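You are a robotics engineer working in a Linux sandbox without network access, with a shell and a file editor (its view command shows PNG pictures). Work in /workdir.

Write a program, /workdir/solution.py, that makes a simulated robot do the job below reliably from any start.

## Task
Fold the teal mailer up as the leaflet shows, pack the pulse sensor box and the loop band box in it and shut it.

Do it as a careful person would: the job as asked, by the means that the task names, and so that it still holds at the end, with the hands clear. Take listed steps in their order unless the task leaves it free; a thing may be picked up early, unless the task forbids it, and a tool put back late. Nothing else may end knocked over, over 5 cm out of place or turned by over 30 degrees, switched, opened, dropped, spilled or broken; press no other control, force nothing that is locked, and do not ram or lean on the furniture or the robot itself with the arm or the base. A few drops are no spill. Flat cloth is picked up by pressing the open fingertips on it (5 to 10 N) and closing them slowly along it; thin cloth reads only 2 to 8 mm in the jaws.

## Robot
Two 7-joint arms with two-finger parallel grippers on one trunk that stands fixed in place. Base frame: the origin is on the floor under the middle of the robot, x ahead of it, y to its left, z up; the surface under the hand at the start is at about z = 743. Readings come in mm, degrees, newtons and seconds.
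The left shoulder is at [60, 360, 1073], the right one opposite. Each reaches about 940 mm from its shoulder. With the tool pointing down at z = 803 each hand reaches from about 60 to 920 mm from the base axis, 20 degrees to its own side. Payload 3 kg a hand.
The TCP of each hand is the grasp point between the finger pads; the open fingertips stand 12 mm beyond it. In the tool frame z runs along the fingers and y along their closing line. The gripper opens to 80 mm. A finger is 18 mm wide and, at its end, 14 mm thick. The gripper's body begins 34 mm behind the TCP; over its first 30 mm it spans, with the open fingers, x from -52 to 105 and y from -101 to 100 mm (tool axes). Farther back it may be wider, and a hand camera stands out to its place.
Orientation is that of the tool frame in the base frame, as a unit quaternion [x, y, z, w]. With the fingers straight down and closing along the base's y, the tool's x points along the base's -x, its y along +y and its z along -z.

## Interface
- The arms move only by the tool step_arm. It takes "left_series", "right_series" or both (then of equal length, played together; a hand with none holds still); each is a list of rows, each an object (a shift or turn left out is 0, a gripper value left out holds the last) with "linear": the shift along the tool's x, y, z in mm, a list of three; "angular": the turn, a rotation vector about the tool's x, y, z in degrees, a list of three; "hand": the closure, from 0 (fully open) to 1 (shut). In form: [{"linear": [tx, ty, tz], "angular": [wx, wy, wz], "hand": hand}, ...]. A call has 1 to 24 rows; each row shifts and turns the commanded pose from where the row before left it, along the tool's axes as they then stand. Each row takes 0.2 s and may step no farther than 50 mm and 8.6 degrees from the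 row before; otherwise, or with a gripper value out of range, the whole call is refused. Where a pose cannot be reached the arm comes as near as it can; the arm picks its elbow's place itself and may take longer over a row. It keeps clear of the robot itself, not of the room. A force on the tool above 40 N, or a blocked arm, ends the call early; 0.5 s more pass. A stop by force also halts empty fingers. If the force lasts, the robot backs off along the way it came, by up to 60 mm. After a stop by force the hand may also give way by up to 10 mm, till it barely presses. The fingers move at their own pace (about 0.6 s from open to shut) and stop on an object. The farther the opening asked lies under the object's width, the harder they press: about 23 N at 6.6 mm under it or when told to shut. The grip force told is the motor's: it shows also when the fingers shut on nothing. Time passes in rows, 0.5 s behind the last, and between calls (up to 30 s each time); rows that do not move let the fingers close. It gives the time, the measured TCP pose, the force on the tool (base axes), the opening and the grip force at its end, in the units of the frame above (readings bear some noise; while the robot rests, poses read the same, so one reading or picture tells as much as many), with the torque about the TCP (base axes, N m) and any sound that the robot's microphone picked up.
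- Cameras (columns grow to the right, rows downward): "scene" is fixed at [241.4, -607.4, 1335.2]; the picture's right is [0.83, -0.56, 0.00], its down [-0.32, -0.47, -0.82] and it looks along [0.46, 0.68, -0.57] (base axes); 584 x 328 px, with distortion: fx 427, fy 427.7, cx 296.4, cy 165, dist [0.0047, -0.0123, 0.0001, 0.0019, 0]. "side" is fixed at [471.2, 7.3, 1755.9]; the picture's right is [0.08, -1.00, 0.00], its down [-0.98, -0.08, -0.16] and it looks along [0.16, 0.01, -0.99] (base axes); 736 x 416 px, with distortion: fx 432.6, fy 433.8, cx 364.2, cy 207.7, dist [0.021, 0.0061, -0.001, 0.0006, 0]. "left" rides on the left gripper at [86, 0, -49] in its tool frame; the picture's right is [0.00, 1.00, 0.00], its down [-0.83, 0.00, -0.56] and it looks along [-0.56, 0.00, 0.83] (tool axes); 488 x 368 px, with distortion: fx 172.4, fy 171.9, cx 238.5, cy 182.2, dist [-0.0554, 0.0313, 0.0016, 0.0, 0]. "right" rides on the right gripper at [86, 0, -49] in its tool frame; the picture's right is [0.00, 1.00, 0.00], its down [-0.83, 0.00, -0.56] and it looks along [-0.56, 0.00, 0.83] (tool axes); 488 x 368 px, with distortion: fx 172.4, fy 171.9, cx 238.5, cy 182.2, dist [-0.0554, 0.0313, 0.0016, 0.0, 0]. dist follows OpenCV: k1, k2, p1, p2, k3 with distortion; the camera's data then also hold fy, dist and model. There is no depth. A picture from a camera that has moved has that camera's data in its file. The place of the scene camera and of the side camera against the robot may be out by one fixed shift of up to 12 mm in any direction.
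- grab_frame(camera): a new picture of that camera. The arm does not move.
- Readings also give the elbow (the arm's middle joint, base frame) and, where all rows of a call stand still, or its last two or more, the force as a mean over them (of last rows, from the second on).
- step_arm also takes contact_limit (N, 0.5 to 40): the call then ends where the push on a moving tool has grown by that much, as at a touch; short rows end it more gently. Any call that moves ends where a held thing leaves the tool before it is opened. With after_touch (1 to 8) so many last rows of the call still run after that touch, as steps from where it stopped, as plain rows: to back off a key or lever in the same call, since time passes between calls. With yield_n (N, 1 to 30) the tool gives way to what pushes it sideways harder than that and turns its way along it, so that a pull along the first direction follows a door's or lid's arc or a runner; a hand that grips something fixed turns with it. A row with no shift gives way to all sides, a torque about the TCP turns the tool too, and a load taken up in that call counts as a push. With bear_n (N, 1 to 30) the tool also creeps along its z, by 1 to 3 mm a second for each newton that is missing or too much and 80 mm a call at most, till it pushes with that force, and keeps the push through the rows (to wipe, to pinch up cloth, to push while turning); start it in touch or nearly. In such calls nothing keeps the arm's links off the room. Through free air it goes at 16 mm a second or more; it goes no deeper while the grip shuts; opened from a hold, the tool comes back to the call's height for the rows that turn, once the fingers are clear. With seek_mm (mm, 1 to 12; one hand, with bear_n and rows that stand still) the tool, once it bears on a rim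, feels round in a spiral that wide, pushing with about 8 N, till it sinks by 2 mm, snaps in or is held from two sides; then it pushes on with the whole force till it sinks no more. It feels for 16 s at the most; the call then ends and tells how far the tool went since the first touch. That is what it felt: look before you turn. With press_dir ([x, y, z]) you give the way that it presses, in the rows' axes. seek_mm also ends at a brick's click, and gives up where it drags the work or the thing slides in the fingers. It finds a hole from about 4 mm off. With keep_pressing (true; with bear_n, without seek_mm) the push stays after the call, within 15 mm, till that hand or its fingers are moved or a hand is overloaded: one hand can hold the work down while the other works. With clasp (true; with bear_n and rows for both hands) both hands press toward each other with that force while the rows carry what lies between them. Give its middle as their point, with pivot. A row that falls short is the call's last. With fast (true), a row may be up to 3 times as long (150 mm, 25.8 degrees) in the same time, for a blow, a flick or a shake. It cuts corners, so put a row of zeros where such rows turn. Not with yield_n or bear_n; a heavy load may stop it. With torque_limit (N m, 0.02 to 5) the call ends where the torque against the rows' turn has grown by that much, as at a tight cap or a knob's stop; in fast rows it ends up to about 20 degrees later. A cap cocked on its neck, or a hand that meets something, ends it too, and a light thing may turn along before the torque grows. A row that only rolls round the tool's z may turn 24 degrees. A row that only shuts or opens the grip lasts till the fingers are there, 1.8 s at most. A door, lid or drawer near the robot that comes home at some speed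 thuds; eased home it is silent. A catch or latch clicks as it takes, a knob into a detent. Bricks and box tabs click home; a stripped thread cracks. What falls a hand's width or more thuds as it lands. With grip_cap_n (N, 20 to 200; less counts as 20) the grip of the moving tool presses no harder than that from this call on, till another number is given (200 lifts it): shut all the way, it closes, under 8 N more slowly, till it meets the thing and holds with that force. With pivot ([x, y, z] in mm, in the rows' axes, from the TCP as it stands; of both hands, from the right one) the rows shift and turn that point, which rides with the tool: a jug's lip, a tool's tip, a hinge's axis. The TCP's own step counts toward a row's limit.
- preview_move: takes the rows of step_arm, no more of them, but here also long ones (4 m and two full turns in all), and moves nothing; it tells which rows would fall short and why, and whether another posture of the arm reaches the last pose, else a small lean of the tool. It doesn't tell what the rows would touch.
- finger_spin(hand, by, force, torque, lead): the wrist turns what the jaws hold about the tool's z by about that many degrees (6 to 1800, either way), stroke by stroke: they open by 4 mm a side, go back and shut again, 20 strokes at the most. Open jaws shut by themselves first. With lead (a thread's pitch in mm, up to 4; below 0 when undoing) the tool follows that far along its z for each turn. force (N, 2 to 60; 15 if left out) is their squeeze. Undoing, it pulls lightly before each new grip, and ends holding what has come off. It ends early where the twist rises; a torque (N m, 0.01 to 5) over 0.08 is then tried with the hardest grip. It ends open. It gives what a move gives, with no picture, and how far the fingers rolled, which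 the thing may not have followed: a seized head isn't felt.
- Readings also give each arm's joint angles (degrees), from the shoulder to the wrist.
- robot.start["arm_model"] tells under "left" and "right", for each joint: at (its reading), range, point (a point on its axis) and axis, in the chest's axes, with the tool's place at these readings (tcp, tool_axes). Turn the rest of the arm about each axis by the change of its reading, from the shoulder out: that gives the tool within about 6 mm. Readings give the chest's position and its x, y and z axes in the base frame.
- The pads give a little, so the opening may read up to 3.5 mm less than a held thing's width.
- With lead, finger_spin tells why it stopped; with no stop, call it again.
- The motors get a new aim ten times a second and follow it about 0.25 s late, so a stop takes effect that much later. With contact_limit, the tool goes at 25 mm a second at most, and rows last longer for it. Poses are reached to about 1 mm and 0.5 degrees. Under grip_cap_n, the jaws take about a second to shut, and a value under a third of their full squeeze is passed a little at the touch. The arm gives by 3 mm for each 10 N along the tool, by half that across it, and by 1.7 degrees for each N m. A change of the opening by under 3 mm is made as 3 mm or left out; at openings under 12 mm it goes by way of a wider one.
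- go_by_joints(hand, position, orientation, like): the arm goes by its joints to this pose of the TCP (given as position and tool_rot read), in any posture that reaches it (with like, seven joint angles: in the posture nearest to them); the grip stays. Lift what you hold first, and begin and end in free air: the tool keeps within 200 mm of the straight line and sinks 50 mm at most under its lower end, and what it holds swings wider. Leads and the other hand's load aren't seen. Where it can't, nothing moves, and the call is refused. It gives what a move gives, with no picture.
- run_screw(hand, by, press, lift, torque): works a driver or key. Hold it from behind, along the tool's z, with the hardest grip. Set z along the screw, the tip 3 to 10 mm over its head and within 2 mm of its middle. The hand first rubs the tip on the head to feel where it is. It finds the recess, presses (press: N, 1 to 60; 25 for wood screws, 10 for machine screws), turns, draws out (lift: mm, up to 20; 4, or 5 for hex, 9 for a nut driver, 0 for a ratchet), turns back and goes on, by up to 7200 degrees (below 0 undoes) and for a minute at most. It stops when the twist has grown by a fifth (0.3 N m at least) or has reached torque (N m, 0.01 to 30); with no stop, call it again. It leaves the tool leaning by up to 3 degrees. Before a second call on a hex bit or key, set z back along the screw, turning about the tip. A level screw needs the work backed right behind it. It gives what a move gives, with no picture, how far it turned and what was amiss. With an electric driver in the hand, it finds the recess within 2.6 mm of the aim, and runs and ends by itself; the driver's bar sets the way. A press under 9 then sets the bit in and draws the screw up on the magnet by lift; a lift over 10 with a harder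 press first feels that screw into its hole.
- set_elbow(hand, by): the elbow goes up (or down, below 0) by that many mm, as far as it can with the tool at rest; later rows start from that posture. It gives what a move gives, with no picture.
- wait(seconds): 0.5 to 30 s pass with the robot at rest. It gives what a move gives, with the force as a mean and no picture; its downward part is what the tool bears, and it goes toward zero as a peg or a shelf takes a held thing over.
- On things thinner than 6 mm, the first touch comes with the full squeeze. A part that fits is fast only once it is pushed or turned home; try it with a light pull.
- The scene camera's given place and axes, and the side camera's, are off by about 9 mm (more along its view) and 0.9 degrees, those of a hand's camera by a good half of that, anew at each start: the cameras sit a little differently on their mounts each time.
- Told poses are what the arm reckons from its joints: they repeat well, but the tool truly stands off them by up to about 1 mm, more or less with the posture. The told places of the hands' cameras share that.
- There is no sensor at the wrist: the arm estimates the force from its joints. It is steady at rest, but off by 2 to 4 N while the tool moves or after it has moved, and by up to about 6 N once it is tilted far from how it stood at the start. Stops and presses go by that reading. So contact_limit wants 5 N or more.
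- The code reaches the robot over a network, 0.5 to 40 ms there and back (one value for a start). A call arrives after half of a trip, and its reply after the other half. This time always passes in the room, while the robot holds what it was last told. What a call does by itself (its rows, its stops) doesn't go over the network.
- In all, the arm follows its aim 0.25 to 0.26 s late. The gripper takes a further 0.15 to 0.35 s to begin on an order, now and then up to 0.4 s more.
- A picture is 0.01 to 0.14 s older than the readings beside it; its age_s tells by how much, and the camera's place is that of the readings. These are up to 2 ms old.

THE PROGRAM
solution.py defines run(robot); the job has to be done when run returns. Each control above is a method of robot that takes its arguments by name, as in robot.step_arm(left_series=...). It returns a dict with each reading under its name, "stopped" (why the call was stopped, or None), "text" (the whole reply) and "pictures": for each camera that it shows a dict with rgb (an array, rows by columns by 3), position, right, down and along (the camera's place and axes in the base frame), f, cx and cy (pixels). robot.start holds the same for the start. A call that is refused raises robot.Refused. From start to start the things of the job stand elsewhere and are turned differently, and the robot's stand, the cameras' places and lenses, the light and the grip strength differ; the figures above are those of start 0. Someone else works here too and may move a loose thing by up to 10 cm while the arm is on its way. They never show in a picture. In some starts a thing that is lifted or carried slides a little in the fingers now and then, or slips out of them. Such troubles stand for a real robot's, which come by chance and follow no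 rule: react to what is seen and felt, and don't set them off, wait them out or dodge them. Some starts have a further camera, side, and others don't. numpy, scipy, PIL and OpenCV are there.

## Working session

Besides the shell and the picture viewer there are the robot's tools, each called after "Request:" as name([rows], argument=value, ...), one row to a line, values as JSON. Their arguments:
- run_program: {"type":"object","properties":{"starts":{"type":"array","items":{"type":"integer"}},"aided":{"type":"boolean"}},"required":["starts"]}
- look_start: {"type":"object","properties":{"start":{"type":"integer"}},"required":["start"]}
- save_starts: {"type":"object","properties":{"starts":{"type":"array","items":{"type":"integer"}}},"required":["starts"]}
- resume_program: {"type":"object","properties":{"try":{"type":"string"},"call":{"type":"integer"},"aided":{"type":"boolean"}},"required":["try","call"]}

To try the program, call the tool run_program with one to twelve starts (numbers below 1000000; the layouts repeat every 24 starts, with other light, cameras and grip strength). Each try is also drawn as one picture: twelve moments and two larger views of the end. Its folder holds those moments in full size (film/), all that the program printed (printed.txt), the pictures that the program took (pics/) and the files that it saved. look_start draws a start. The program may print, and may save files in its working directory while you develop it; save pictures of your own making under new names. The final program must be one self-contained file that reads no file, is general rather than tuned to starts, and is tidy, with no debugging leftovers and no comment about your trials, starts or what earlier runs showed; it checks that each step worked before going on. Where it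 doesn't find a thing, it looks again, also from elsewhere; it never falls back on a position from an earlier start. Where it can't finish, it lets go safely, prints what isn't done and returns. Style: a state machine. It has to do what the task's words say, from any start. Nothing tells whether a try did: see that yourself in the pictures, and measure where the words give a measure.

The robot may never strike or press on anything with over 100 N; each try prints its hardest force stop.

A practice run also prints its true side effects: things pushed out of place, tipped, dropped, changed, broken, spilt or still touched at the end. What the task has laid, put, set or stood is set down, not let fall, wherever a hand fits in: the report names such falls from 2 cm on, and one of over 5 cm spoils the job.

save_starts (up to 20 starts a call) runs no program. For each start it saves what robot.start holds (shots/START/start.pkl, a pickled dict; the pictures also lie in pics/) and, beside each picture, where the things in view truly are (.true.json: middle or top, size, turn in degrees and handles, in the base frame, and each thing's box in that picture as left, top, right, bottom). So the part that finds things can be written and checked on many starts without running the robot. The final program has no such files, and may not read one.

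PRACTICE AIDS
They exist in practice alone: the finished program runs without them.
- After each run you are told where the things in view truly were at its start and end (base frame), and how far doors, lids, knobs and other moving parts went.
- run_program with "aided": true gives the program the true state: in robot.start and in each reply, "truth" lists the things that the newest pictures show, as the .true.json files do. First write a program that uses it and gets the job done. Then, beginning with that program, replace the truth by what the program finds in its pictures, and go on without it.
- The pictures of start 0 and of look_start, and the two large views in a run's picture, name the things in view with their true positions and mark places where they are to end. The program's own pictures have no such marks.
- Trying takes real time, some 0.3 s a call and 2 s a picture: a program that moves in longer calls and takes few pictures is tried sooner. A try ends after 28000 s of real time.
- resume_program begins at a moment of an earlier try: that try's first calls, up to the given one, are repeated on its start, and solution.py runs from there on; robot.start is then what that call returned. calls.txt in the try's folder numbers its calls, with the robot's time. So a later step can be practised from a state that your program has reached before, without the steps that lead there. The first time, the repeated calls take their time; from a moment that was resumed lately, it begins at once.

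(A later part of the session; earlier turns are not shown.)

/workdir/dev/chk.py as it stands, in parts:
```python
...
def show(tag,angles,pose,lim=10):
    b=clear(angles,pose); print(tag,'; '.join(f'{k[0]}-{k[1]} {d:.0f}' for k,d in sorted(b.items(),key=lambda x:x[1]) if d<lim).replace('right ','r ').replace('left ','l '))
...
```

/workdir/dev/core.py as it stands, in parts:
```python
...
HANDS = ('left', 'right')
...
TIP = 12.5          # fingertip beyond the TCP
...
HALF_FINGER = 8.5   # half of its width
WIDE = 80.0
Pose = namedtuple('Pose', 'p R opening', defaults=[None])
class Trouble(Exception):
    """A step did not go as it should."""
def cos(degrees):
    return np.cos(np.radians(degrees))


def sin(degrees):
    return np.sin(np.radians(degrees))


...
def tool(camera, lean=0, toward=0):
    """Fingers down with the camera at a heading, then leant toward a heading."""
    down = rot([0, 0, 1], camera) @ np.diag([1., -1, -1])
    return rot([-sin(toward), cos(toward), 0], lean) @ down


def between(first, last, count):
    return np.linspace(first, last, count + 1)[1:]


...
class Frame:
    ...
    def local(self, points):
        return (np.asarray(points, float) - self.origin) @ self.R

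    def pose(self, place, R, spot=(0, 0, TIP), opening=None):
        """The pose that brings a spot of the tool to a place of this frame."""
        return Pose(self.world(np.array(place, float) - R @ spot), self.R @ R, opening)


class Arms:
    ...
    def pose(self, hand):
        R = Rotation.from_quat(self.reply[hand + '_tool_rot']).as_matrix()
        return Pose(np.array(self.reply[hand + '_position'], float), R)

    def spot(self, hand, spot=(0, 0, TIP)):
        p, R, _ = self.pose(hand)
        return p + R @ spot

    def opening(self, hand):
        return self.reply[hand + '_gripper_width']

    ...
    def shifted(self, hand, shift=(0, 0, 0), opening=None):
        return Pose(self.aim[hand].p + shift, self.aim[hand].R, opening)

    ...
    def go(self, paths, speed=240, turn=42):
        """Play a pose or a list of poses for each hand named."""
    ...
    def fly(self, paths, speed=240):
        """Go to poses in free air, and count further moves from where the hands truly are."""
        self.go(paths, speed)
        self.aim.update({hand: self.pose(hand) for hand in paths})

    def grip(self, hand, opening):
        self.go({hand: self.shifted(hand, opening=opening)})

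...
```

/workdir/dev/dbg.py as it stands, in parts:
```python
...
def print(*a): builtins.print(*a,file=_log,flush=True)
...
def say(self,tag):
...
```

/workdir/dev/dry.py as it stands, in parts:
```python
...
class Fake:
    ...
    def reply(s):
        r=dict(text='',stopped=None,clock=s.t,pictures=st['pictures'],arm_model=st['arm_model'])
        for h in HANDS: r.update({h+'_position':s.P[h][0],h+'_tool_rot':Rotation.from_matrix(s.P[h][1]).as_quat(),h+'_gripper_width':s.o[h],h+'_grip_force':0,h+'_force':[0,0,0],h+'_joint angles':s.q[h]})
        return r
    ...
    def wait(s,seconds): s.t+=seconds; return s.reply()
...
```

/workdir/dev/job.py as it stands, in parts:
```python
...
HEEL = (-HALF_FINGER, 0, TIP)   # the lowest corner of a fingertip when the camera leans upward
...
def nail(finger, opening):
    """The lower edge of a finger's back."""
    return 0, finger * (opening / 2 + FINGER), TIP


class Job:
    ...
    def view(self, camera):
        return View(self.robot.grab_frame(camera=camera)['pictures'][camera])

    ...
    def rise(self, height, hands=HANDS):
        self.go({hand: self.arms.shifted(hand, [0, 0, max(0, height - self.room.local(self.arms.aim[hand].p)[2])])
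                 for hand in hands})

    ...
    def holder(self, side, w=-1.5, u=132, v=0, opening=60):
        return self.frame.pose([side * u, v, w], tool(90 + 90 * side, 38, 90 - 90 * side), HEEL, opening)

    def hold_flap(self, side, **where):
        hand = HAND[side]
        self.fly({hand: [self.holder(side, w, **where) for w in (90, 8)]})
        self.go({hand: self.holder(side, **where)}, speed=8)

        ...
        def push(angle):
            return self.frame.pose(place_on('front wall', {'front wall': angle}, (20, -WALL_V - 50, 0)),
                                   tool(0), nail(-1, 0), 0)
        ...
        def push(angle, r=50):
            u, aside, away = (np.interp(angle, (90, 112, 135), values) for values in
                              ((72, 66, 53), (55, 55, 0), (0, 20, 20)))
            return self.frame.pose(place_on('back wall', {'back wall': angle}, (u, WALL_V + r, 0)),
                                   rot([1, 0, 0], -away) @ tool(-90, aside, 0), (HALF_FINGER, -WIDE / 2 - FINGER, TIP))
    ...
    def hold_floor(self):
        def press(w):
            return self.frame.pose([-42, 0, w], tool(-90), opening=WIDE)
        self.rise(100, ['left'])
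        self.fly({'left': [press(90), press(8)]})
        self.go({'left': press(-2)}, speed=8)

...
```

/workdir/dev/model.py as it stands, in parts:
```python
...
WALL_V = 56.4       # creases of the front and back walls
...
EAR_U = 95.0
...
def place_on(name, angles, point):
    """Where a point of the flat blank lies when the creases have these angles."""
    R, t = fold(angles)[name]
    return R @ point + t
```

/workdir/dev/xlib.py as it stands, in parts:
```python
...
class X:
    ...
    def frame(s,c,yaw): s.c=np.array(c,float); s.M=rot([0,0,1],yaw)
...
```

```bash
cd /workdir
grep -n "held" runs/030_start0/log.txt runs/031_start0/log.txt runs/032_start0/log.txt | head; cat dev/dry.py | head -70
dev/rep job.py <<'E'
    def press_crease(self, push):
        """Over-bend a wall and hold it there, so that it springs back to upright."""
        self.go({'right': [push(a) for a in between(135, 149, 2)]}, speed=12)
        self.say('pressed')
        self.arms.wait(25)
        self.say('held')
#####
    def raise_back(self):
        def fork(angle, opening, r=49):
            return self.frame.pose([-25, -WALL_V - r * cos(angle), 1.5 + r * sin(angle)],
                                   tool(180, 90 - angle, -90), (0, 0, 0), opening)
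        self.rise(110)
        self.fly({'left': [fork(88, 40, 110), fork(88, 40)],
                  'right': [self.behind_lid(30, 28), self.behind_lid(12, 28)]})
        self.arms.grip('left', 8)
        self.go({'left': [fork(a, 8) for a in between(88, 45, 5)]}, speed=60, turn=25)
        self.say('tilted')
        self.go({'right': self.behind_lid(12)}, speed=40)
        self.view('right')
        self.go({'left': [fork(a, 8) for a in between(45, 80, 4)]}, speed=60, turn=25)
        self.say('lowered')
        self.arms.grip('left', 40)
        self.hold_floor()
        self.say('held')
        self.look()
        if self.angles['back wall'] < 3:
            raise Trouble('the back wall stays flat')
        self.go({'right': [self.behind_lid(a) for a in between(12, 80, 7)]}, speed=100)
        self.say('up')
        self.go({'right': [self.behind_lid(a) for a in between(80, 28, 5)]}, speed=120)
        self.rise(100, ['left'])
        self.view('side')
        self.look()
        return 'crease_back'
#####
    def behind_lid(self, angle, out=0):
        """The right hand's outer finger under the side edge of the tuck flap."""
        place = place_on('back wall', {'back wall': angle}, (81 + out, 248, 0))
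        return self.frame.pose(place, tool(-90, 55, 0), (HALF_FINGER, -WIDE / 2, TIP - 20), WIDE)
#####
        self.hold_flap(-1, u=192)
=====
        self.hold_flap(-1, u=186, opening=76, w=-3)
E
dev/mk 030_start0 crease_front stop=right_ears && python3 dev/dry.py 2>/dev/null | tail -20
```

```text
runs/030_start0/log.txt:12:  ! 43 stopped in row 16 (right hand): the held thing left the tool; the commanded pose is now the measured one
runs/032_start0/log.txt:2:49 held 155 rlag -0.3,0.2,3.7 | moved 0,3,-0 y1 t0 | F148 lf-28 rf-28
runs/032_start0/log.txt:3:51 held 163 llag -0.1,1.9,7.4 rlag -0.5,1.4,3.3 | moved 0,4,-0 y2 t0 | F158 lf-63 rf-63
import os,sys,pickle,base64,builtins
C={}; exec(open('/workdir/dev/chk.py').read(),C); sdf=C['sdf']
os.makedirs('/tmp/dry',exist_ok=True); os.chdir('/tmp/dry')
exec(open('/workdir/solution.py').read())
st=pickle.load(open('/workdir/shots/0/start.pkl','rb')); m=pickle.loads(base64.b64decode(MEM))
g=np.mgrid[-60:115:7,-105:106:7,-300:16:7].reshape(3,-1).T*1.; d=np.min(list(sdf(g,60).values()),0); HP=g[(d<=0)&(d>-7)]
def fk(M,q):
    R=np.eye(3); t=np.zeros(3); ax=[]; pt=[]
    for a,p,dq in zip(M['axis'],M['point'],q-np.array(M['at'])):
        ax.append(R@a); pt.append(R@p+t); r=rot(a,dq); t=t+R@(p-r@np.array(p)); R=R@r
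    p=R@M['tcp']+t; return p+[0,0,1073],R@np.array(M['tool_axes']).T,np.vstack([np.cross(ax,p-np.array(pt)).T/200,np.array(ax).T])
def ik(M,q,p,R):
    lo,hi=np.array(M['range']).T
    for i in range(40):
        P,Q,J=fk(M,q); e=np.r_[(p-P)/200,Rotation.from_matrix(R@Q.T).as_rotvec()]
        if i and np.linalg.norm(e)<.002: break
        W=np.ones(7)
        for _ in range(2):
            Ji=(J*W).T@np.linalg.inv((J*W)@(J*W).T+1e-3*np.eye(6)); dq=np.degrees(Ji@e)
            W=W*~(((q>=hi)&(dq>0))|((q<=lo)&(dq<0)))
        if i==0: dq+=(np.eye(7)-np.linalg.pinv(J)@J)@(.1*(np.array(M['at'])-q)*[1,0,1,0,.3,0,0])
        q=np.clip(q+dq*min(1,15/abs(dq).max()),lo,hi)
    return q,np.linalg.norm(e)*200
class Fake:
    Refused=ValueError
    def __init__(s):
        s.P={h:list(m['aim'][h][:2]) for h in HANDS}; s.o={h:80 for h in HANDS}; s.q={h:np.array(st['arm_model'][h]['at']) for h in HANDS}; s.t=0; s.start=s.reply()
        for h in HANDS:
            P,Q,_=fk(st['arm_model'][h],s.q[h]); a,b=step(Pose(P,Q),Pose(*s.P[h]))
            if b[2]*SIDE[h]>110: b=b*(1-360/np.linalg.norm(b))
            for k in np.linspace(0,1,20): s.q[h],e=ik(st['arm_model'][h],s.q[h],P+Q@a*k,Q@rot(b,k))
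    def reply(s):
        r=dict(text='',stopped=None,clock=s.t,pictures=st['pictures'],arm_model=st['arm_model'])
        for h in HANDS: r.update({h+'_position':s.P[h][0],h+'_tool_rot':Rotation.from_matrix(s.P[h][1]).as_quat(),h+'_gripper_width':s.o[h],h+'_grip_force':0,h+'_force':[0,0,0],h+'_joint angles':s.q[h]})
        return r
    def grab_frame(s,camera): return s.reply()
    def wait(s,seconds): s.t+=seconds; return s.reply()
    def step_arm(s,**k):
        S={h:k[h+'_series'] for h in HANDS if h+'_series' in k}; n=len(next(iter(S.values()))); s.t+=n*.2+.5; near=99; bad=None
        for i in range(n):
            for h in S:
                r=S[h][i]; assert np.linalg.norm(r['linear'])<=50 and np.linalg.norm(r['angular'])<=8.6
                s.P[h]=[s.P[h][0]+s.P[h][1]@r['linear'],s.P[h][1]@rot(r['angular'],1)]; s.o[h]=80*(1-r.get('hand',1-s.o[h]/80))
                s.q[h],e=ik(st['arm_model'][h],s.q[h],*s.P[h])
                if e>2 and (not bad or e>bad[0]): bad=(round(e),h,i,s.q[h].round())
            (p,R),(P,Q)=s.P['left'],s.P['right']; near=min(near,min(d.min() for d in sdf((HP@R.T+p-P)@Q,s.o['right']).values()))
        f=[f'{x.name}:{x.line[:60]}' for x in traceback.extract_stack()] ; fr=sys._getframe()
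        while fr and not isinstance(fr.f_locals.get('self'),Job): fr=fr.f_back
        if near<22 or bad: builtins.print(fr.f_code.co_name,SRC[fr.f_lineno-1].strip()[:70],f'| near {near:.0f}'*int(near<22),bad or '')
        return s.reply()
SRC=open('/workdir/solution.py').read().split('\n')
run(Fake()); L=open('log.txt').read(); builtins.print(L[L.find('Traceback'):] if 'Traceback' in L or 'Error' in L else '\n'.join(l[:90] for l in L.split('\n') if '==' in l or 'Trouble' in l)[-120:])
resume 030_start0 call 45
raise_back self.fly({'left': [fork(88, 40, 110), fork(88, 40)], | near 17 
_front t=0 at [536. -68.] -89 | F49?
51 == raise_back t=32 at [536. -68.] -89 | F49?
Trouble('the back wall stays flat')
```

Request:
resume_program(try="030_start0", call=45, aided=true)

```text
start 0: the program ran to its end; ended at 124 s after 17 calls; force stops 0; side effects: member box is still touched; picture: runs/039_start0/film.png
truly, at the start (base frame, mm): teal mailer middle [568.0, 10.0, 745.0], turned -70.0 degrees; pulse sensor box middle [747.0, 370.0, 752.0], turned -172.0 degrees; teal mailer inside top [572.0, 12.0, 746.0], turned -70.0 degrees; loop band box middle [621.0, -292.0, 752.0], turned -76.0 degrees; teal mailer right front ear middle [527.0, -131.0, 745.0], turned to -0.0 degrees (shut 90.0, open 0.0); teal mailer right outer wall middle [611.0, -111.0, 745.0], turned to -0.0 degrees (shut 90.0, open 0.0); teal mailer right wall top middle [622.0, -143.0, 745.0], turned to 0.0 degrees (shut 90.0, open 0.0); teal mailer left inner wall middle [502.0, 195.0, 745.0], turned to 0.0 degrees (shut 90.0, open 0.0); teal mailer right inner wall middle [633.0, -174.0, 745.0], turned to 0.0 degrees (shut 90.0, open 0.0); teal mailer front wall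 middle [486.0, -18.0, 745.0], turned to 0.0 degrees (shut 90.0, open 0.0); teal mailer left wall top middle [514.0, 164.0, 745.0], turned to 0.0 degrees (shut 90.0, open 0.0); teal mailer left outer wall middle [525.0, 132.0, 745.0], turned to -0.0 degrees (shut 90.0, open 0.0); teal mailer left front ear middle [447.0, 95.0, 745.0], turned to -0.0 degrees (shut 90.0, open 0.0); teal mailer right back ear middle [689.0, -74.0, 745.0], turned to 0.0 degrees (shut 90.0, open 0.0); teal mailer left back ear middle [609.0, 152.0, 745.0], turned to 0.0 degrees (shut 90.0, open 0.0); teal mailer back wall middle [650.0, 40.0, 745.0], turned to -0.0 degrees (shut 90.0, open 0.0)
truly, at the end (base frame, mm): teal mailer middle [543.0, -69.0, 745.0], turned -89.0 degrees; pulse sensor box middle [555.0, 421.0, 752.0], turned 180.0 degrees; teal mailer inside top [547.0, -69.0, 746.0], turned -89.0 degrees; loop band box middle [539.0, -467.0, 752.0], turned 0.0 degrees; teal mailer front wall middle [478.0, -71.0, 774.0], turned to 74.0 degrees (shut 90.0, open 0.0); teal mailer tuck flap middle [797.0, -64.0, 746.0], turned to 0.2 degrees (shut 90.0, open 0.0); teal mailer left outer wall middle [540.0, 60.0, 745.0], turned to 0.1 degrees (shut 90.0, open 0.0); teal mailer left front ear middle [475.0, 49.0, 773.0], turned to -1.2 degrees (shut 90.0, open 0.0); teal mailer back wall middle [630.0, -67.0, 745.0], turned to -0.0 degrees (shut 90.0, open 0.0); teal mailer lid middle [715.0, -66.0, 745.0], turned to 0.3 degrees (shut 90.0, open 0.0); teal mailer right lid wing middle [718.0, -175.0, 745.0], turned to 0.0 degrees (shut 90.0, open 0.0); teal mailer left back ear middle [626.0, 52.0, 746.0], turned to 1.2 degrees (shut 90.0, open 0.0); teal mailer left wall top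 middle [539.0, 94.0, 745.0], turned to 0.8 degrees (shut 90.0, open 0.0); teal mailer left inner wall middle [539.0, 127.0, 746.0], turned to 0.0 degrees (shut 90.0, open 0.0); teal mailer left lid wing middle [714.0, 44.0, 746.0], turned to 1.3 degrees (shut 90.0, open 0.0); teal mailer right wall top middle [547.0, -232.0, 745.0], turned to -0.0 degrees (shut 90.0, open 0.0)
truly, parts that move: teal mailer right front ear turns from 90 (shut) to 0 (open) degrees: -0 at the start, -14.9 to -0 on the way, -0.6 at the end; teal mailer right outer wall turns from 90 (shut) to 0 (open) degrees: -0 at the start, -0 to -0 on the way, 0 at the end; teal mailer right wall top turns from 90 (shut) to 0 (open) degrees: 0 at the start, 0 to 0 on the way, -0 at the end; teal mailer left inner wall turns from 90 (shut) to 0 (open) degrees: 0 at the start, 0 to 0 on the way, 0 at the end; teal mailer right inner wall turns from 90 (shut) to 0 (open) degrees: 0 at the start, 0 to 0 on the way, 0 at the end; teal mailer front wall turns from 90 (shut) to 0 (open) degrees: 0 at the start, 0 to 143.5 on the way, 74 at the end; teal mailer left wall top turns from 90 (shut) to 0 (open) degrees: 0 at the start, 0 to 0.8 on the way, 0.8 at the end; teal mailer left outer wall turns from 90 (shut) to 0 (open) degrees: -0 at the start, -0 to 0.1 on the way, 0.1 at the end
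```

```bash
cd /workdir && dev/log
```

```text
# 039_start0
45 == crease_front t=69 at [536. -68.] -89 llag -0.9,1.2,7.2 | F49
48 pressed rlag -0.3,-0.6,3.9 | moved 0,3,-0 y1 t0 | F142 lf-14 rf-8
49 held llag -0.1,1.9,7.4 rlag -0.2,0.4,2.9 | moved 0,3,-0 y1 t0 | F144 rf-15
51 == raise_back t=102 at [539. -68.] -88 | F86
55 tilted | moved 1,-9,0 y0 t0 | F55
58 lowered llag 0.3,-1.2,-0.4 | moved 1,4,0 y-1 t0 | F74
62 held llag 1.3,0.0,5.1 | moved 1,4,0 y-1 t0 | 
Trouble('the back wall stays flat')
62 ABORT | 
[ 35.  40.   4. 110.  -5.  29.  44.] [-14.  70.  38.  69.  26.  50. -18.]
```

```bash
cd /workdir
dev/rep job.py <<'E'
    def raise_back(self):
        def seesaw(w):
            return self.frame.pose([-35, -108, w], tool(-90), HEEL, 0)
        self.fly({'left': [seesaw(60), seesaw(8)],
                  'right': [self.behind_lid(30, 28), self.behind_lid(12, 28)]})
        for w in (-1, -3, -5):
            self.go({'left': seesaw(w)}, speed=5)
            self.say('tilted')
        self.go({'right': self.behind_lid(12)}, speed=40)
        self.view('right')
        self.go({'left': seesaw(8)}, speed=10)
        self.say('lowered')
        self.hold_floor()
        self.say('held')
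        self.look()
        if self.angles['back wall'] < 3:
            raise Trouble('the back wall stays flat')
        self.go({'right': [self.behind_lid(a) for a in between(12, 80, 7)]}, speed=100)
        self.say('up')
        self.go({'right': [self.behind_lid(a) for a in between(80, 28, 5)] + [self.behind_lid(28, 60)]}, speed=120)
        self.rise(150)
        self.view('side')
        self.look()
        return 'raise_front'
#####
        self.look()
        return 'raise_back'
=====
        self.look()
        return 'crease_back'
#####
            return 'raise_front'
=====
            return 'raise_back'
#####
        self.hold_flap(-1, u=186, opening=76, w=-3)
=====
        self.rise(40, ['left'])
        self.hold_flap(-1, u=186, opening=76, w=-3)
        self.fly({'right': [self.behind_lid(45, 90), self.behind_lid(22, 40), self.behind_lid(22)]})
E
dev/mk 030_start0 raise_front state=raise_back stop=right_ears && python3 dev/dry.py 2>/dev/null | tail -20
```

```text
resume 030_start0 call 36
36 == raise_back t=0 at [529. -68.] -90 | 
Trouble('the back wall stays flat')
```

Request:
resume_program(try="030_start0", call=36, aided=true)

```text
start 0: the program ran to its end; ended at 125 s after 28 calls; force stops 0; side effects: none; picture: runs/040_start0/film.png
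truly, at the start (base frame, mm): teal mailer middle [568.0, 10.0, 745.0], turned -70.0 degrees; pulse sensor box middle [747.0, 370.0, 752.0], turned -172.0 degrees; teal mailer inside top [572.0, 12.0, 746.0], turned -70.0 degrees; loop band box middle [621.0, -292.0, 752.0], turned -76.0 degrees; teal mailer right front ear middle [527.0, -131.0, 745.0], turned to -0.0 degrees (shut 90.0, open 0.0); teal mailer right outer wall middle [611.0, -111.0, 745.0], turned to -0.0 degrees (shut 90.0, open 0.0); teal mailer right wall top middle [622.0, -143.0, 745.0], turned to 0.0 degrees (shut 90.0, open 0.0); teal mailer left inner wall middle [502.0, 195.0, 745.0], turned to 0.0 degrees (shut 90.0, open 0.0); teal mailer right inner wall middle [633.0, -174.0, 745.0], turned to 0.0 degrees (shut 90.0, open 0.0); teal mailer front wall middle [486.0, -18.0, 745.0], turned to 0.0 degrees (shut 90.0, open 0.0); teal mailer left wall top middle [514.0, 164.0, 745.0], turned to 0.0 degrees (shut 90.0, open 0.0); teal mailer left outer wall middle [525.0, 132.0, 745.0], turned to -0.0 degrees (shut 90.0, open 0.0); teal mailer left front ear middle [447.0, 95.0, 745.0], turned to -0.0 degrees (shut 90.0, open 0.0); teal mailer right back ear middle [689.0, -74.0, 745.0], turned to 0.0 degrees (shut 90.0, open 0.0); teal mailer left back ear middle [609.0, 152.0, 745.0], turned to 0.0 degrees (shut 90.0, open 0.0); teal mailer back wall middle [650.0, 40.0, 745.0], turned to -0.0 degrees (shut 90.0, open 0.0)
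truly, at the end (base frame, mm): teal mailer middle [534.0, -66.0, 745.0], turned -87.0 degrees; pulse sensor box middle [555.0, 421.0, 752.0], turned 180.0 degrees; teal mailer inside top [538.0, -66.0, 747.0], turned -87.0 degrees; loop band box middle [539.0, -467.0, 752.0], turned 0.0 degrees; teal mailer left outer wall middle [527.0, 62.0, 745.0], turned to 0.0 degrees (shut 90.0, open 0.0); teal mailer left wall top middle [525.0, 96.0, 745.0], turned to 0.1 degrees (shut 90.0, open 0.0); teal mailer left front ear middle [462.0, 49.0, 773.0], turned to -16.6 degrees (shut 90.0, open 0.0); teal mailer left inner wall middle [524.0, 130.0, 745.0], turned to 0.0 degrees (shut 90.0, open 0.0); teal mailer front wall middle [475.0, -69.0, 775.0], turned to 85.3 degrees (shut 90.0, open 0.0); teal mailer left back ear middle [609.0, 58.0, 760.0], turned to 1.4 degrees (shut 90.0, open 0.0); teal mailer right front ear middle [481.0, -189.0, 774.0], turned to -0.8 degrees (shut 90.0, open 0.0); teal mailer back wall middle [617.0, -62.0, 760.0], turned to 28.6 degrees (shut 90.0, open 0.0); teal mailer left lid wing middle [686.0, 51.0, 801.0], turned to 0.0 degrees (shut 90.0, open 0.0); teal mailer right outer wall middle [540.0, -195.0, 745.0], turned to 0.0 degrees (shut 90.0, open 0.0); teal mailer right wall top middle [542.0, -229.0, 745.0], turned to -0.0 degrees (shut 90.0, open 0.0); teal mailer lid middle [691.0, -58.0, 801.0], turned to 0.6 degrees (shut 90.0, open 0.0)
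truly, parts that move: teal mailer right front ear turns from 90 (shut) to 0 (open) degrees: -0 at the start, -14.2 to -0 on the way, -0.8 at the end; teal mailer right outer wall turns from 90 (shut) to 0 (open) degrees: -0 at the start, -0 to -0 on the way, 0 at the end; teal mailer right wall top turns from 90 (shut) to 0 (open) degrees: 0 at the start, 0 to 0 on the way, -0 at the end; teal mailer left inner wall turns from 90 (shut) to 0 (open) degrees: 0 at the start, 0 to 0.1 on the way, 0 at the end; teal mailer right inner wall turns from 90 (shut) to 0 (open) degrees: 0 at the start, 0 to 0 on the way, 0 at the end; teal mailer front wall turns from 90 (shut) to 0 (open) degrees: 0 at the start, -4 to 143.1 on the way, 85.3 at the end; teal mailer left wall top turns from 90 (shut) to 0 (open) degrees: 0 at the start, -0.1 to 0.1 on the way, 0.1 at the end; teal mailer left outer wall turns from 90 (shut) to 0 (open) degrees: -0 at the start, -0 to 3.5 on the way, 0 at the end
```

```bash
cd /workdir && dev/log
```

```text
# 040_start0
36 == raise_back t=48 at [529. -68.] -90 llag -1.1,-0.6,-0.6 | 
38 tilted llag 0.9,-0.4,1.3 | moved 1,-1,10 y0 t5 | F-3
39 tilted | moved 1,-2,17 y0 t10 | 
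40 tilted | moved 1,-4,24 y0 t15 | 
43 lowered llag 0.7,-1.1,0.2 | moved -0,-1,11 y0 t7 | F-1
46 held llag 0.4,-0.6,5.3 | moved -0,-3,0 y0 t0 | F1 B8 L6
47 up | B73 L11
50 == raise_front t=72 at [526. -68.] -90 llag -0.7,0.0,-0.7 | B29
55 forked llag -0.2,0.3,4.8 rlag -0.1,-1.2,0.5 rgrip 14.3/4N | moved 0,1,6 y1 t3 | F10 lf2 lo4
56 turned llag -0.5,1.5,4.8 rlag -0.6,-0.9,2.5 rgrip 13.6/3N | moved -1,5,1 y2 t1 | F96 lf-5 lo1
57 == crease_front t=92 at [531. -67.] -88 | F46 B29
60 pressed rlag -0.5,0.0,4.3 | moved 0,3,0 y1 t0 | F142 lf-34 rf-8
61 held rlag -0.3,0.9,3.2 | moved 0,3,0 y1 t0 | rf-14
63 == crease_back t=124 at [534. -66.] -87 rlag 0.3,-0.9,0.5 | F85 B29 lf-17
Traceback (most recent call last):
  File "solution.py", line 628, in run
    state=getattr(job,state)()
  File "solution.py", line 480, in crease_back
    self.hold_flap(-1, u=186, opening=76, w=-3)
    ~~~~~~~~~~~~~~^^^^^^^^^^^^^^^^^^^^^^^^^^^^^
  File "solution.py", line 393, in hold_flap
    self.fly({hand: [self.holder(side, w, **where) for w in (90, 8)]})
                     ~~~~~~~~~~~^^^^^^^^^^^^^^^^^^
TypeError: Job.holder() got multiple values for argument 'w'
64 ABORT llag -1.1,-0.3,-0.4 | 
[ 10.  32.  19. 126.  76.  25.  44.] [  8.  12.  25. 142. -12.  27. -49.]
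```

```bash
cd /workdir
dev/rep job.py <<'E'
    def hold_flap(self, u, opening, depth):
        """Press the flat left side flap down with both fingertips of the left hand."""
        def press(w):
            return self.frame.pose([-u, 0, w], tool(0, 38, 180), HEEL, opening)
        self.rise(30, ['left'])
        self.fly({'left': [press(30), press(8)]})
        self.go({'left': press(-depth)}, speed=8)
#####
    def holder(self, side, w=-1.5, u=132, v=0, opening=60):
        return self.frame.pose([side * u, v, w], tool(90 + 90 * side, 38, 90 - 90 * side), HEEL, opening)


=====

#####
        self.hold_flap(-1)
=====
        self.hold_flap(132, 60, 1.5)
#####
        self.fly({'right': [self.frame.pose([20, -118, w], tool(0), nail(-1, 0), 0) for w in (90, 30)]})
=====
        self.hold_flap(186, 72, 3)
        self.fly({'right': [self.frame.pose([20, -118, w], tool(0), nail(-1, 0), 0) for w in (90, 30)]})
#####
        self.rise(40, ['left'])
        self.hold_flap(-1, u=186, opening=76, w=-3)

=====

#####
        self.view('side')
        self.look()
        return 'right_ears'
=====
        self.view('side')
        self.view('scene')
        self.look()
        return 'right_ears'
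E
grep -n "def crease_back" -A24 dev/job.py; dev/mk 040_start0 crease_front stop=right_ears && python3 dev/dry.py 2>/dev/null | tail -20
```

```text
206:    def crease_back(self):
207-        def push(angle, r=50):
208-            u, aside, away = (np.interp(angle, (90, 112, 135), values) for values in
209-                              ((72, 66, 53), (55, 55, 0), (0, 20, 20)))
210-            return self.frame.pose(place_on('back wall', {'back wall': angle}, (u, WALL_V + r, 0)),
211-                                   rot([1, 0, 0], -away) @ tool(-90, aside, 0), (HALF_FINGER, -WIDE / 2 - FINGER, TIP))
212-        self.fly({'right': [self.behind_lid(45, 90), self.behind_lid(22, 40), self.behind_lid(22)]})
213-        self.go({'right': [self.behind_lid(a) for a in np.linspace(28, 85, 6)]
214-                 + [push(a, 162) for a in np.linspace(95, 135, 6)]}, speed=100)
215-        self.say('over')
216-        self.go({'right': push(135)}, speed=50)
217-        self.say('slid')
218-        self.press_crease(push)
219-        self.go({'right': [push(140), push(135, 162)] + [push(a, 162) for a in between(135, 95, 5)]
220-                 + [self.behind_lid(80)]}, speed=100)
221-        self.go({'right': self.arms.shifted('right', self.frame.R @ [120, 0, 50])})
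222-        self.view('side')
223-        self.view('scene')
224-        self.look()
225-        return 'right_ears'
226-
227-    def fold_ears(self, side):
228-        hand = HAND[side]
229-
230-        def front(angle, up=0):
resume 040_start0 call 57
8 | F46? B29?
66 == crease_back t=36 at [531. -67.] -88 | F46? B29?
75 == right_ears t=80 at [531. -67.] -88 | F46? B29?
```

Request:
resume_program(try="040_start0", call=57, aided=true)

```text
start 0: the program ran to its end; ended at 174 s after 18 calls; force stops 0; side effects: member box left inner is still touched; picture: runs/041_start0/film.png
truly, at the start (base frame, mm): teal mailer middle [568.0, 10.0, 745.0], turned -70.0 degrees; pulse sensor box middle [747.0, 370.0, 752.0], turned -172.0 degrees; teal mailer inside top [572.0, 12.0, 746.0], turned -70.0 degrees; loop band box middle [621.0, -292.0, 752.0], turned -76.0 degrees; teal mailer right front ear middle [527.0, -131.0, 745.0], turned to -0.0 degrees (shut 90.0, open 0.0); teal mailer right outer wall middle [611.0, -111.0, 745.0], turned to -0.0 degrees (shut 90.0, open 0.0); teal mailer right wall top middle [622.0, -143.0, 745.0], turned to 0.0 degrees (shut 90.0, open 0.0); teal mailer left inner wall middle [502.0, 195.0, 745.0], turned to 0.0 degrees (shut 90.0, open 0.0); teal mailer right inner wall middle [633.0, -174.0, 745.0], turned to 0.0 degrees (shut 90.0, open 0.0); teal mailer front wall middle [486.0, -18.0, 745.0], turned to 0.0 degrees (shut 90.0, open 0.0); teal mailer left wall top middle [514.0, 164.0, 745.0], turned to 0.0 degrees (shut 90.0, open 0.0); teal mailer left outer wall middle [525.0, 132.0, 745.0], turned to -0.0 degrees (shut 90.0, open 0.0); teal mailer left front ear middle [447.0, 95.0,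 745.0], turned to -0.0 degrees (shut 90.0, open 0.0); teal mailer right back ear middle [689.0, -74.0, 745.0], turned to 0.0 degrees (shut 90.0, open 0.0); teal mailer left back ear middle [609.0, 152.0, 745.0], turned to 0.0 degrees (shut 90.0, open 0.0); teal mailer back wall middle [650.0, 40.0, 745.0], turned to -0.0 degrees (shut 90.0, open 0.0)
truly, at the end (base frame, mm): teal mailer middle [525.0, -69.0, 745.0], turned -90.0 degrees; pulse sensor box middle [555.0, 421.0, 752.0], turned 180.0 degrees; teal mailer inside top [529.0, -69.0, 747.0], turned -90.0 degrees; loop band box middle [539.0, -467.0, 752.0], turned 0.0 degrees; teal mailer left inner wall middle [525.0, 127.0, 745.0], turned to 0.2 degrees (shut 90.0, open 0.0); teal mailer left wall top middle [525.0, 94.0, 745.0], turned to -0.2 degrees (shut 90.0, open 0.0); teal mailer left outer wall middle [525.0, 60.0, 745.0], turned to 0.0 degrees (shut 90.0, open 0.0); teal mailer left front ear middle [466.0, 51.0, 774.0], turned to -0.6 degrees (shut 90.0, open 0.0); teal mailer left back ear middle [585.0, 51.0, 774.0], turned to -1.0 degrees (shut 90.0, open 0.0); teal mailer left lid wing middle [593.0, 40.0, 861.0], turned to 0.0 degrees (shut 90.0, open 0.0); teal mailer right lid wing middle [593.0, -179.0, 861.0], turned to 0.0 degrees (shut 90.0, open 0.0); teal mailer tuck flap middle [599.0, -69.0, 942.0], turned to 0.6 degrees (shut 90.0, open 0.0); teal mailer front wall middle [466.0, -69.0, 775.0], turned to 84.9 degrees (shut 90.0, open 0.0); teal mailer back wall middle [585.0, -69.0, 775.0], turned to 83.8 degrees (shut 90.0, open 0.0); teal mailer lid middle [593.0, -69.0, 860.0], turned to 1.4 degrees (shut 90.0, open 0.0); teal mailer right back ear middle [585.0, -189.0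, 774.0], turned to -1.4 degrees (shut 90.0, open 0.0)
truly, parts that move: teal mailer right front ear turns from 90 (shut) to 0 (open) degrees: -0 at the start, -13.1 to -0 on the way, -0.6 at the end; teal mailer right outer wall turns from 90 (shut) to 0 (open) degrees: -0 at the start, -0 to 0.5 on the way, 0.5 at the end; teal mailer right wall top turns from 90 (shut) to 0 (open) degrees: 0 at the start, -0.3 to 0 on the way, -0.3 at the end; teal mailer left inner wall turns from 90 (shut) to 0 (open) degrees: 0 at the start, 0 to 0.2 on the way, 0.2 at the end; teal mailer right inner wall turns from 90 (shut) to 0 (open) degrees: 0 at the start, 0 to 0 on the way, 0 at the end; teal mailer front wall turns from 90 (shut) to 0 (open) degrees: 0 at the start, -4 to 142.6 on the way, 84.9 at the end; teal mailer left wall top turns from 90 (shut) to 0 (open) degrees: 0 at the start, -0.2 to 0.1 on the way, -0.2 at the end; teal mailer left outer wall turns from 90 (shut) to 0 (open) degrees: -0 at the start, -0 to 3.5 on the way, 0 at the end
```

```bash
cd /workdir && dev/log
```

```text
# 041_start0
57 == crease_front t=92 at [531. -67.] -88 llag -0.8,1.4,4.9 | F46 B29
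63 pressed llag -0.5,1.2,6.4 rlag -0.2,0.6,4.5 | moved 0,5,0 y1 t0 | F141 lf-7 rf-6
64 held rlag -0.3,1.2,3.5 | moved 0,5,0 y1 t0 | F143 lf-13 rf-13
66 == crease_back t=128 at [536. -67.] -87 | F85 B28
68 over rlag -1.2,0.4,0.7 | moved -0,-2,0 y0 t0 | B130 L7
69 slid rlag -0.0,1.6,1.3 | moved -0,-2,0 y0 t0 | L1
70 pressed rlag -0.3,3.4,5.6 | moved -0,-2,0 y-1 t0 | B140 lb-5 rb-5
71 held rlag -0.1,2.1,3.7 | moved -0,-2,0 y-1 t0 | B142 lb-14 rb-14
75 == right_ears t=174 at [525. -69.] -90 llag 0.3,0.3,6.1 rlag -0.7,0.3,1.5 | F85 B84
```

```bash
cd /workdir
python3 - <<'E'
import re
f='/workdir/dev/job.py'; s=open(f).read()
a=s.index('    def fold_ears'); b=s.index('    def behind_lid')
s=s[:a]+s[b:]
s=s.replace("self.hold_floor()","self.hold_floor('left', 42)").replace("return 'right_ears'","return 'bend_ears'")
open(f,'w').write(s)
E
dev/rep core.py <<'E'
class Arms:
=====
def mirrored(frame, pose):
    """The left hand's counterpart of a pose of the right hand."""
    flip = frame.R @ np.diag([-1., 1, 1]) @ frame.R.T
    return Pose(frame.origin + flip @ (pose.p - frame.origin), flip @ pose.R @ np.diag([1., -1, 1]), pose.opening)


class Arms:
E
dev/rep job.py <<'E'
        self.go({'right': [push(140), push(135, 162)] + [push(a, 162) for a in between(135, 95, 5)]
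                 + [self.behind_lid(80)]}, speed=100)
        self.go({'right': self.arms.shifted('right', self.frame.R @ [120, 0, 50])})
=====
        self.go({'right': [push(135), self.frame.pose([0, 150, 70], tool(-90))]}, speed=80)
        self.go({'right': self.frame.pose([270, 150, 110], tool(-90))})
#####
    def each(self, path, hands=HANDS):
        """A path of the right hand, for that hand, mirrored for the left one, or both."""
        path = [path] if isinstance(path, Pose) else path
        return {hand: [pose if hand == 'right' else mirrored(self.frame, pose) for pose in path] for hand in hands}
#####
    def stand_by(self, hands=HANDS):
        self.fly(self.each(self.frame.pose([250, -20, 120], tool(-150, 20, 0), opening=WIDE), hands))
#####
    def hold_floor(self, hand, u):
        def press(w):
            return self.frame.pose([u, -3, w], tool(-90), opening=WIDE)
        self.rise(100, [hand])
        self.fly(self.each([press(85), press(8)], [hand]))
        self.go(self.each(press(-2.5), [hand]), speed=8)
#####
    def bend_ears(self):
        def flick(end, angle, up=0):
            v = WALL_V - 42 * sin(angle) + 1.5 * cos(angle)
            place = EAR_U + 42 * cos(angle), end * v, np.interp(angle, (35, 85), (18, 36)) + up
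            return self.frame.pose(place, tool(180, 45, 0), (HALF_FINGER, end * (v - 2) / 2, TIP), v - 2)
        for worker, helper in (HANDS[::-1], HANDS):
            self.rise(100)
            self.stand_by()
            self.hold_floor(helper, 30)
            for end in (-1, 1):
                self.fly(self.each([flick(end, -15, 55), flick(end, -15)], [worker]))
                for a in between(-15, 85, 5):
                    self.go(self.each(flick(end, a), [worker]), speed=50)
                    self.say(f'{a}')
                self.go(self.each([flick(end, a) for a in between(85, 15, 3)] + [flick(end, 15, 55)], [worker]), speed=100)
                self.say('free')
        self.rise(100)
        self.stand_by()
        self.view('side')
        self.look()
        return 'crease_ears'
#####
    def crease_ears(self):
        def push(u, opening, w=36):
            return self.frame.pose([u, 0, w], tool(180, 69, 0), opening=opening)
        self.fly(self.each([push(170, WIDE, 70), push(150, WIDE)]))
        self.go(self.each([push(EAR_U + 3 + 43 * cos(a), min(WIDE, 2 * (WALL_V - 43 * sin(a))))
                           for a in (25, 45, 65, 90)]), speed=40)
        self.say('caught')
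        self.go(self.each([push(88, 12), push(64, 20)]), speed=25)
        self.say('pushed')
        self.arms.wait(25)
        self.view('left')
        self.say('held')
        self.go(self.each([push(88, 12), push(140, 12), push(170, 12, 70)]), speed=60)
        self.stand_by()
        self.view('side')
        self.look()
        return 'raise_sides'
E
sed -i "s/self.frame.pose(\[0, 150, 70\], tool(-90))\]}, speed=80)/self.frame.pose([0, 150, 70], tool(-90))]}, speed=80)/" dev/job.py
cat > dev/trace.py <<'E'
# usage in scripts: P=trace('state') -> list of (right-hand or left-mirrored) pose lists per go/fly call
exec(open('/workdir/dev/chk.py').read())
def trace(state,*a):
    j=Job.__new__(Job); j.frame=j.room=O; P=[]; j.angles={}
    j.go=j.fly=lambda p,**k:P.append({h:[v] if isinstance(v,Pose) else v for h,v in p.items()}); j.view=j.say=j.look=j.rise=j.stand_by=lambda *a,**k:0
    class A_: wait=shifted=grip=lambda *a:0
    j.arms=A_()
    try: getattr(j,state)(*a)
    except Exception as e: print(repr(e))
    return P
E
cat > /tmp/t.py <<'E'
exec(open('/workdir/dev/trace.py').read())
P=trace('bend_ears'); A={'front wall':85,'back wall':85}
show('hold',A,P[1]['left'][0])
for k,n in ((2,'front'),(9,'back')):
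    for p in P[k]['right']: show('in',A,p,8)
    for i,a in enumerate(between(-15,85,5)): A[f'right {n} ear']=a; show(f'{a}',A,P[k+1+i]['right'][0],6)
    A[f'right {n} ear']=40
    for p in P[k+6]['right'][2:]: show('out',A,p,8)
P=trace('crease_ears')
for p,a in zip(P[0]['right']+P[1]['right']+P[2]['right'],(40,40,40,45,65,90,102,132)):
    A['right front ear']=A['right back ear']=a; show(f'{a}',A,p,6)
E
python3 /tmp/t.py; dev/mk 041_start0 right_ears state=bend_ears && python3 dev/dry.py 2>/dev/null | tail -20
```

```text
hold finger-floor -4
in 
in finger-r outer wall 4
5.0 finger-r front ear 0; finger-r outer wall 4
25.0 finger-r front ear 1; finger-r outer wall 5
45.0 finger-r front ear 1
65.0 finger-r front ear 1
85.0 finger-r front ear 1
out finger-r outer wall 4
out 
in 
in finger-r outer wall 4
5.0 finger-r back ear 0; finger-r outer wall 4
25.0 finger-r back ear 1; finger-r outer wall 5
45.0 finger-r back ear 1
65.0 finger-r back ear 1
85.0 finger-r back ear 1
out finger-r outer wall 4
out 
40 
40 
40 
45 finger-r front ear -1; finger-r back ear -1
65 finger-r front ear -0; finger-r back ear -0
90 finger-r front ear 0; finger-r back ear 0
102 finger-r back ear -0; finger-r front ear -0
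132 finger-r front ear -0; finger-r back ear 0; body-r lid wing 4
resume 041_start0 call 75
 F85? B84?
116 == crease_ears t=49 at [525. -69.] -90 | F85? B84?
124 == raise_sides t=85 at [525. -69.] -90 | F85? B84?
```

Request:
resume_program(try="041_start0", call=75, aided=true)

```text
start 0: the program ran to its end; ended at 196 s after 14 calls; force stops 1, the hardest at 40 N; side effects: none; picture: runs/042_start0/film.png
truly, at the start (base frame, mm): teal mailer middle [568.0, 10.0, 745.0], turned -70.0 degrees; pulse sensor box middle [747.0, 370.0, 752.0], turned -172.0 degrees; teal mailer inside top [572.0, 12.0, 746.0], turned -70.0 degrees; loop band box middle [621.0, -292.0, 752.0], turned -76.0 degrees; teal mailer right front ear middle [527.0, -131.0, 745.0], turned to -0.0 degrees (shut 90.0, open 0.0); teal mailer right outer wall middle [611.0, -111.0, 745.0], turned to -0.0 degrees (shut 90.0, open 0.0); teal mailer right wall top middle [622.0, -143.0, 745.0], turned to 0.0 degrees (shut 90.0, open 0.0); teal mailer left inner wall middle [502.0, 195.0, 745.0], turned to 0.0 degrees (shut 90.0, open 0.0); teal mailer right inner wall middle [633.0, -174.0, 745.0], turned to 0.0 degrees (shut 90.0, open 0.0); teal mailer front wall middle [486.0, -18.0, 745.0], turned to 0.0 degrees (shut 90.0, open 0.0); teal mailer left wall top middle [514.0, 164.0, 745.0], turned to 0.0 degrees (shut 90.0, open 0.0); teal mailer left outer wall middle [525.0, 132.0, 745.0], turned to -0.0 degrees (shut 90.0, open 0.0); teal mailer left front ear middle [447.0, 95.0, 745.0], turned to -0.0 degrees (shut 90.0, open 0.0); teal mailer right back ear middle [689.0, -74.0, 745.0], turned to 0.0 degrees (shut 90.0, open 0.0); teal mailer left back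 ear middle [609.0, 152.0, 745.0], turned to 0.0 degrees (shut 90.0, open 0.0); teal mailer back wall middle [650.0, 40.0, 745.0], turned to -0.0 degrees (shut 90.0, open 0.0)
truly, at the end (base frame, mm): teal mailer middle [522.0, -55.0, 745.0], turned -93.0 degrees; pulse sensor box middle [555.0, 421.0, 752.0], turned 180.0 degrees; teal mailer inside top [526.0, -55.0, 746.0], turned -93.0 degrees; loop band box middle [539.0, -467.0, 752.0], turned 0.0 degrees; teal mailer right wall top middle [512.0, -217.0, 745.0], turned to -0.2 degrees (shut 90.0, open 0.0); teal mailer right back ear middle [588.0, -179.0, 769.0], turned to -1.2 degrees (shut 90.0, open 0.0); teal mailer right inner wall middle [510.0, -250.0, 745.0], turned to -0.1 degrees (shut 90.0, open 0.0); teal mailer right outer wall middle [514.0, -183.0, 745.0], turned to 0.2 degrees (shut 90.0, open 0.0); teal mailer front wall middle [461.0, -51.0, 775.0], turned to 81.5 degrees (shut 90.0, open 0.0); teal mailer back wall middle [596.0, -59.0, 770.0], turned to 56.1 degrees (shut 90.0, open 0.0); teal mailer right front ear middle [471.0, -165.0, 776.0], turned to 42.5 degrees (shut 90.0, open 0.0); teal mailer left outer wall middle [530.0, 74.0, 745.0], turned to 0.4 degrees (shut 90.0, open 0.0); teal mailer right lid wing middle [637.0, -171.0, 842.0], turned to 0.0 degrees (shut 90.0, open 0.0); teal mailer left front ear middle [468.0, 69.0, 774.0], turned to -0.6 degrees (shut 90.0, open 0.0); teal mailer left back ear middle [602.0, 61.0, 769.0], turned to -1.0 degrees (shut 90.0, open 0.0); teal mailer lid middle [643.0, -62.0, 841.0], turned to -0.3 degrees (shut 90.0, open 0.0)
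truly, parts that move: teal mailer right front ear turns from 90 (shut) to 0 (open) degrees: -0 at the start, -13.1 to 86 on the way, 42.5 at the end; teal mailer right outer wall turns from 90 (shut) to 0 (open) degrees: -0 at the start, -0 to 0.5 on the way, 0.2 at the end; teal mailer right wall top turns from 90 (shut) to 0 (open) degrees: 0 at the start, -0.3 to 0 on the way, -0.2 at the end; teal mailer left inner wall turns from 90 (shut) to 0 (open) degrees: 0 at the start, 0 to 0.2 on the way, 0.2 at the end; teal mailer right inner wall turns from 90 (shut) to 0 (open) degrees: 0 at the start, -0.2 to 0 on the way, -0.1 at the end; teal mailer front wall turns from 90 (shut) to 0 (open) degrees: 0 at the start, 0 to 142.6 on the way, 81.5 at the end; teal mailer left wall top turns from 90 (shut) to 0 (open) degrees: 0 at the start, -0.2 to 0.1 on the way, -0.2 at the end; teal mailer left outer wall turns from 90 (shut) to 0 (open) degrees: -0 at the start, -0 to 0.4 on the way, 0.4 at the end
```

```bash
cd /workdir && dev/log
```

```text
# 042_start0
75 == bend_ears t=174 at [525. -69.] -90 llag 0.1,0.3,6.3 rlag -0.5,0.1,1.6 | F85 B84
82 5.0 llag 1.1,0.1,5.7 | rf7
83 25.0 | moved 0,4,0 y1 t0 | rf18
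84 45.0 llag 1.1,1.1,5.8 | moved 0,4,0 y2 t0 | rf40
85 65.0 | moved 0,4,0 y2 t0 | rf64
86 85.0 | moved -1,4,0 y2 t0 | F83 rf86
87 free rlag -0.2,0.4,1.4 | moved -1,4,0 y2 t0 | rf43
  ! 89 stops so far: 1, the hardest at 40 N | stopped in row 2 (left hand): the force on the tool passed its limit at 40 N (the readings are from after the stop); the commanded pose is now the measured one
Trouble('a move ended early: stopped in row 2 (left hand): the force on the tool passed its limit at 40 N (the readings are from after the stop); the commanded pose is now the measured one')
89 ABORT | moved -14,-3,0 y-3 t0 | B56
[ 34.  40.   7. 111.  -9.  29.  47.] [-20.  36.  26. 127.  61.  34.  36.]
```

```bash
cd /workdir && ls runs/042_start0/film; tail -4 runs/042_start0/calls.txt | cut -c1-300; python3 -c "
from PIL import Image
im=Image.open('runs/042_start0/film.png'); print(im.size); im.crop((0,400,1280,1000)).save('/tmp/a.png')"
```

```text
00_89s.png
01_96s.png
02_101s.png
03_101s.png
04_126s.png
05_138s.png
06_168s.png
07_174s.png
08_183s.png
09_183s.png
10_193s.png
11_196s.png
86 191.7 s step_arm
87 193.4 s step_arm
88 194.8 s step_arm
89 195.7 s step_arm
(1280, 1000)
```

View /tmp/a.png

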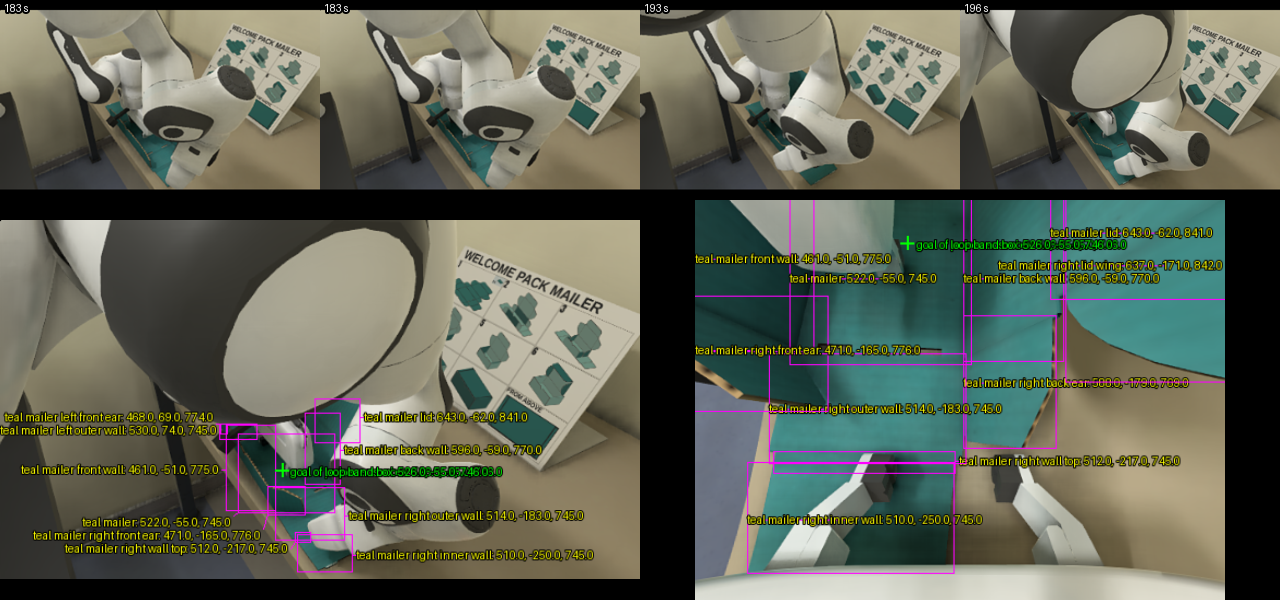

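```bash
cd /workdir && cat > dev/x3.py <<'E'
def bend_ears(self):
    A=self.arms; A.aim={h:A.pose(h) for h in HANDS}
    def st(t): self.say(t); print('   ',[self.frame.local(A.spot(h)).round(1) for h in HANDS],[A.reply[h+'_force'] for h in HANDS],A.opening('right'))
    st('=start'); self.view('right'); self.view('side')
    for i in range(8):
        self.go({'right':A.shifted('right',self.frame.R@[0,-2.5,0])},speed=15); st('s')
Job.bend_ears=bend_ears
E
dev/mk x3.py 042_start0 bend_ears
```

```text
resume 042_start0 call 75
```

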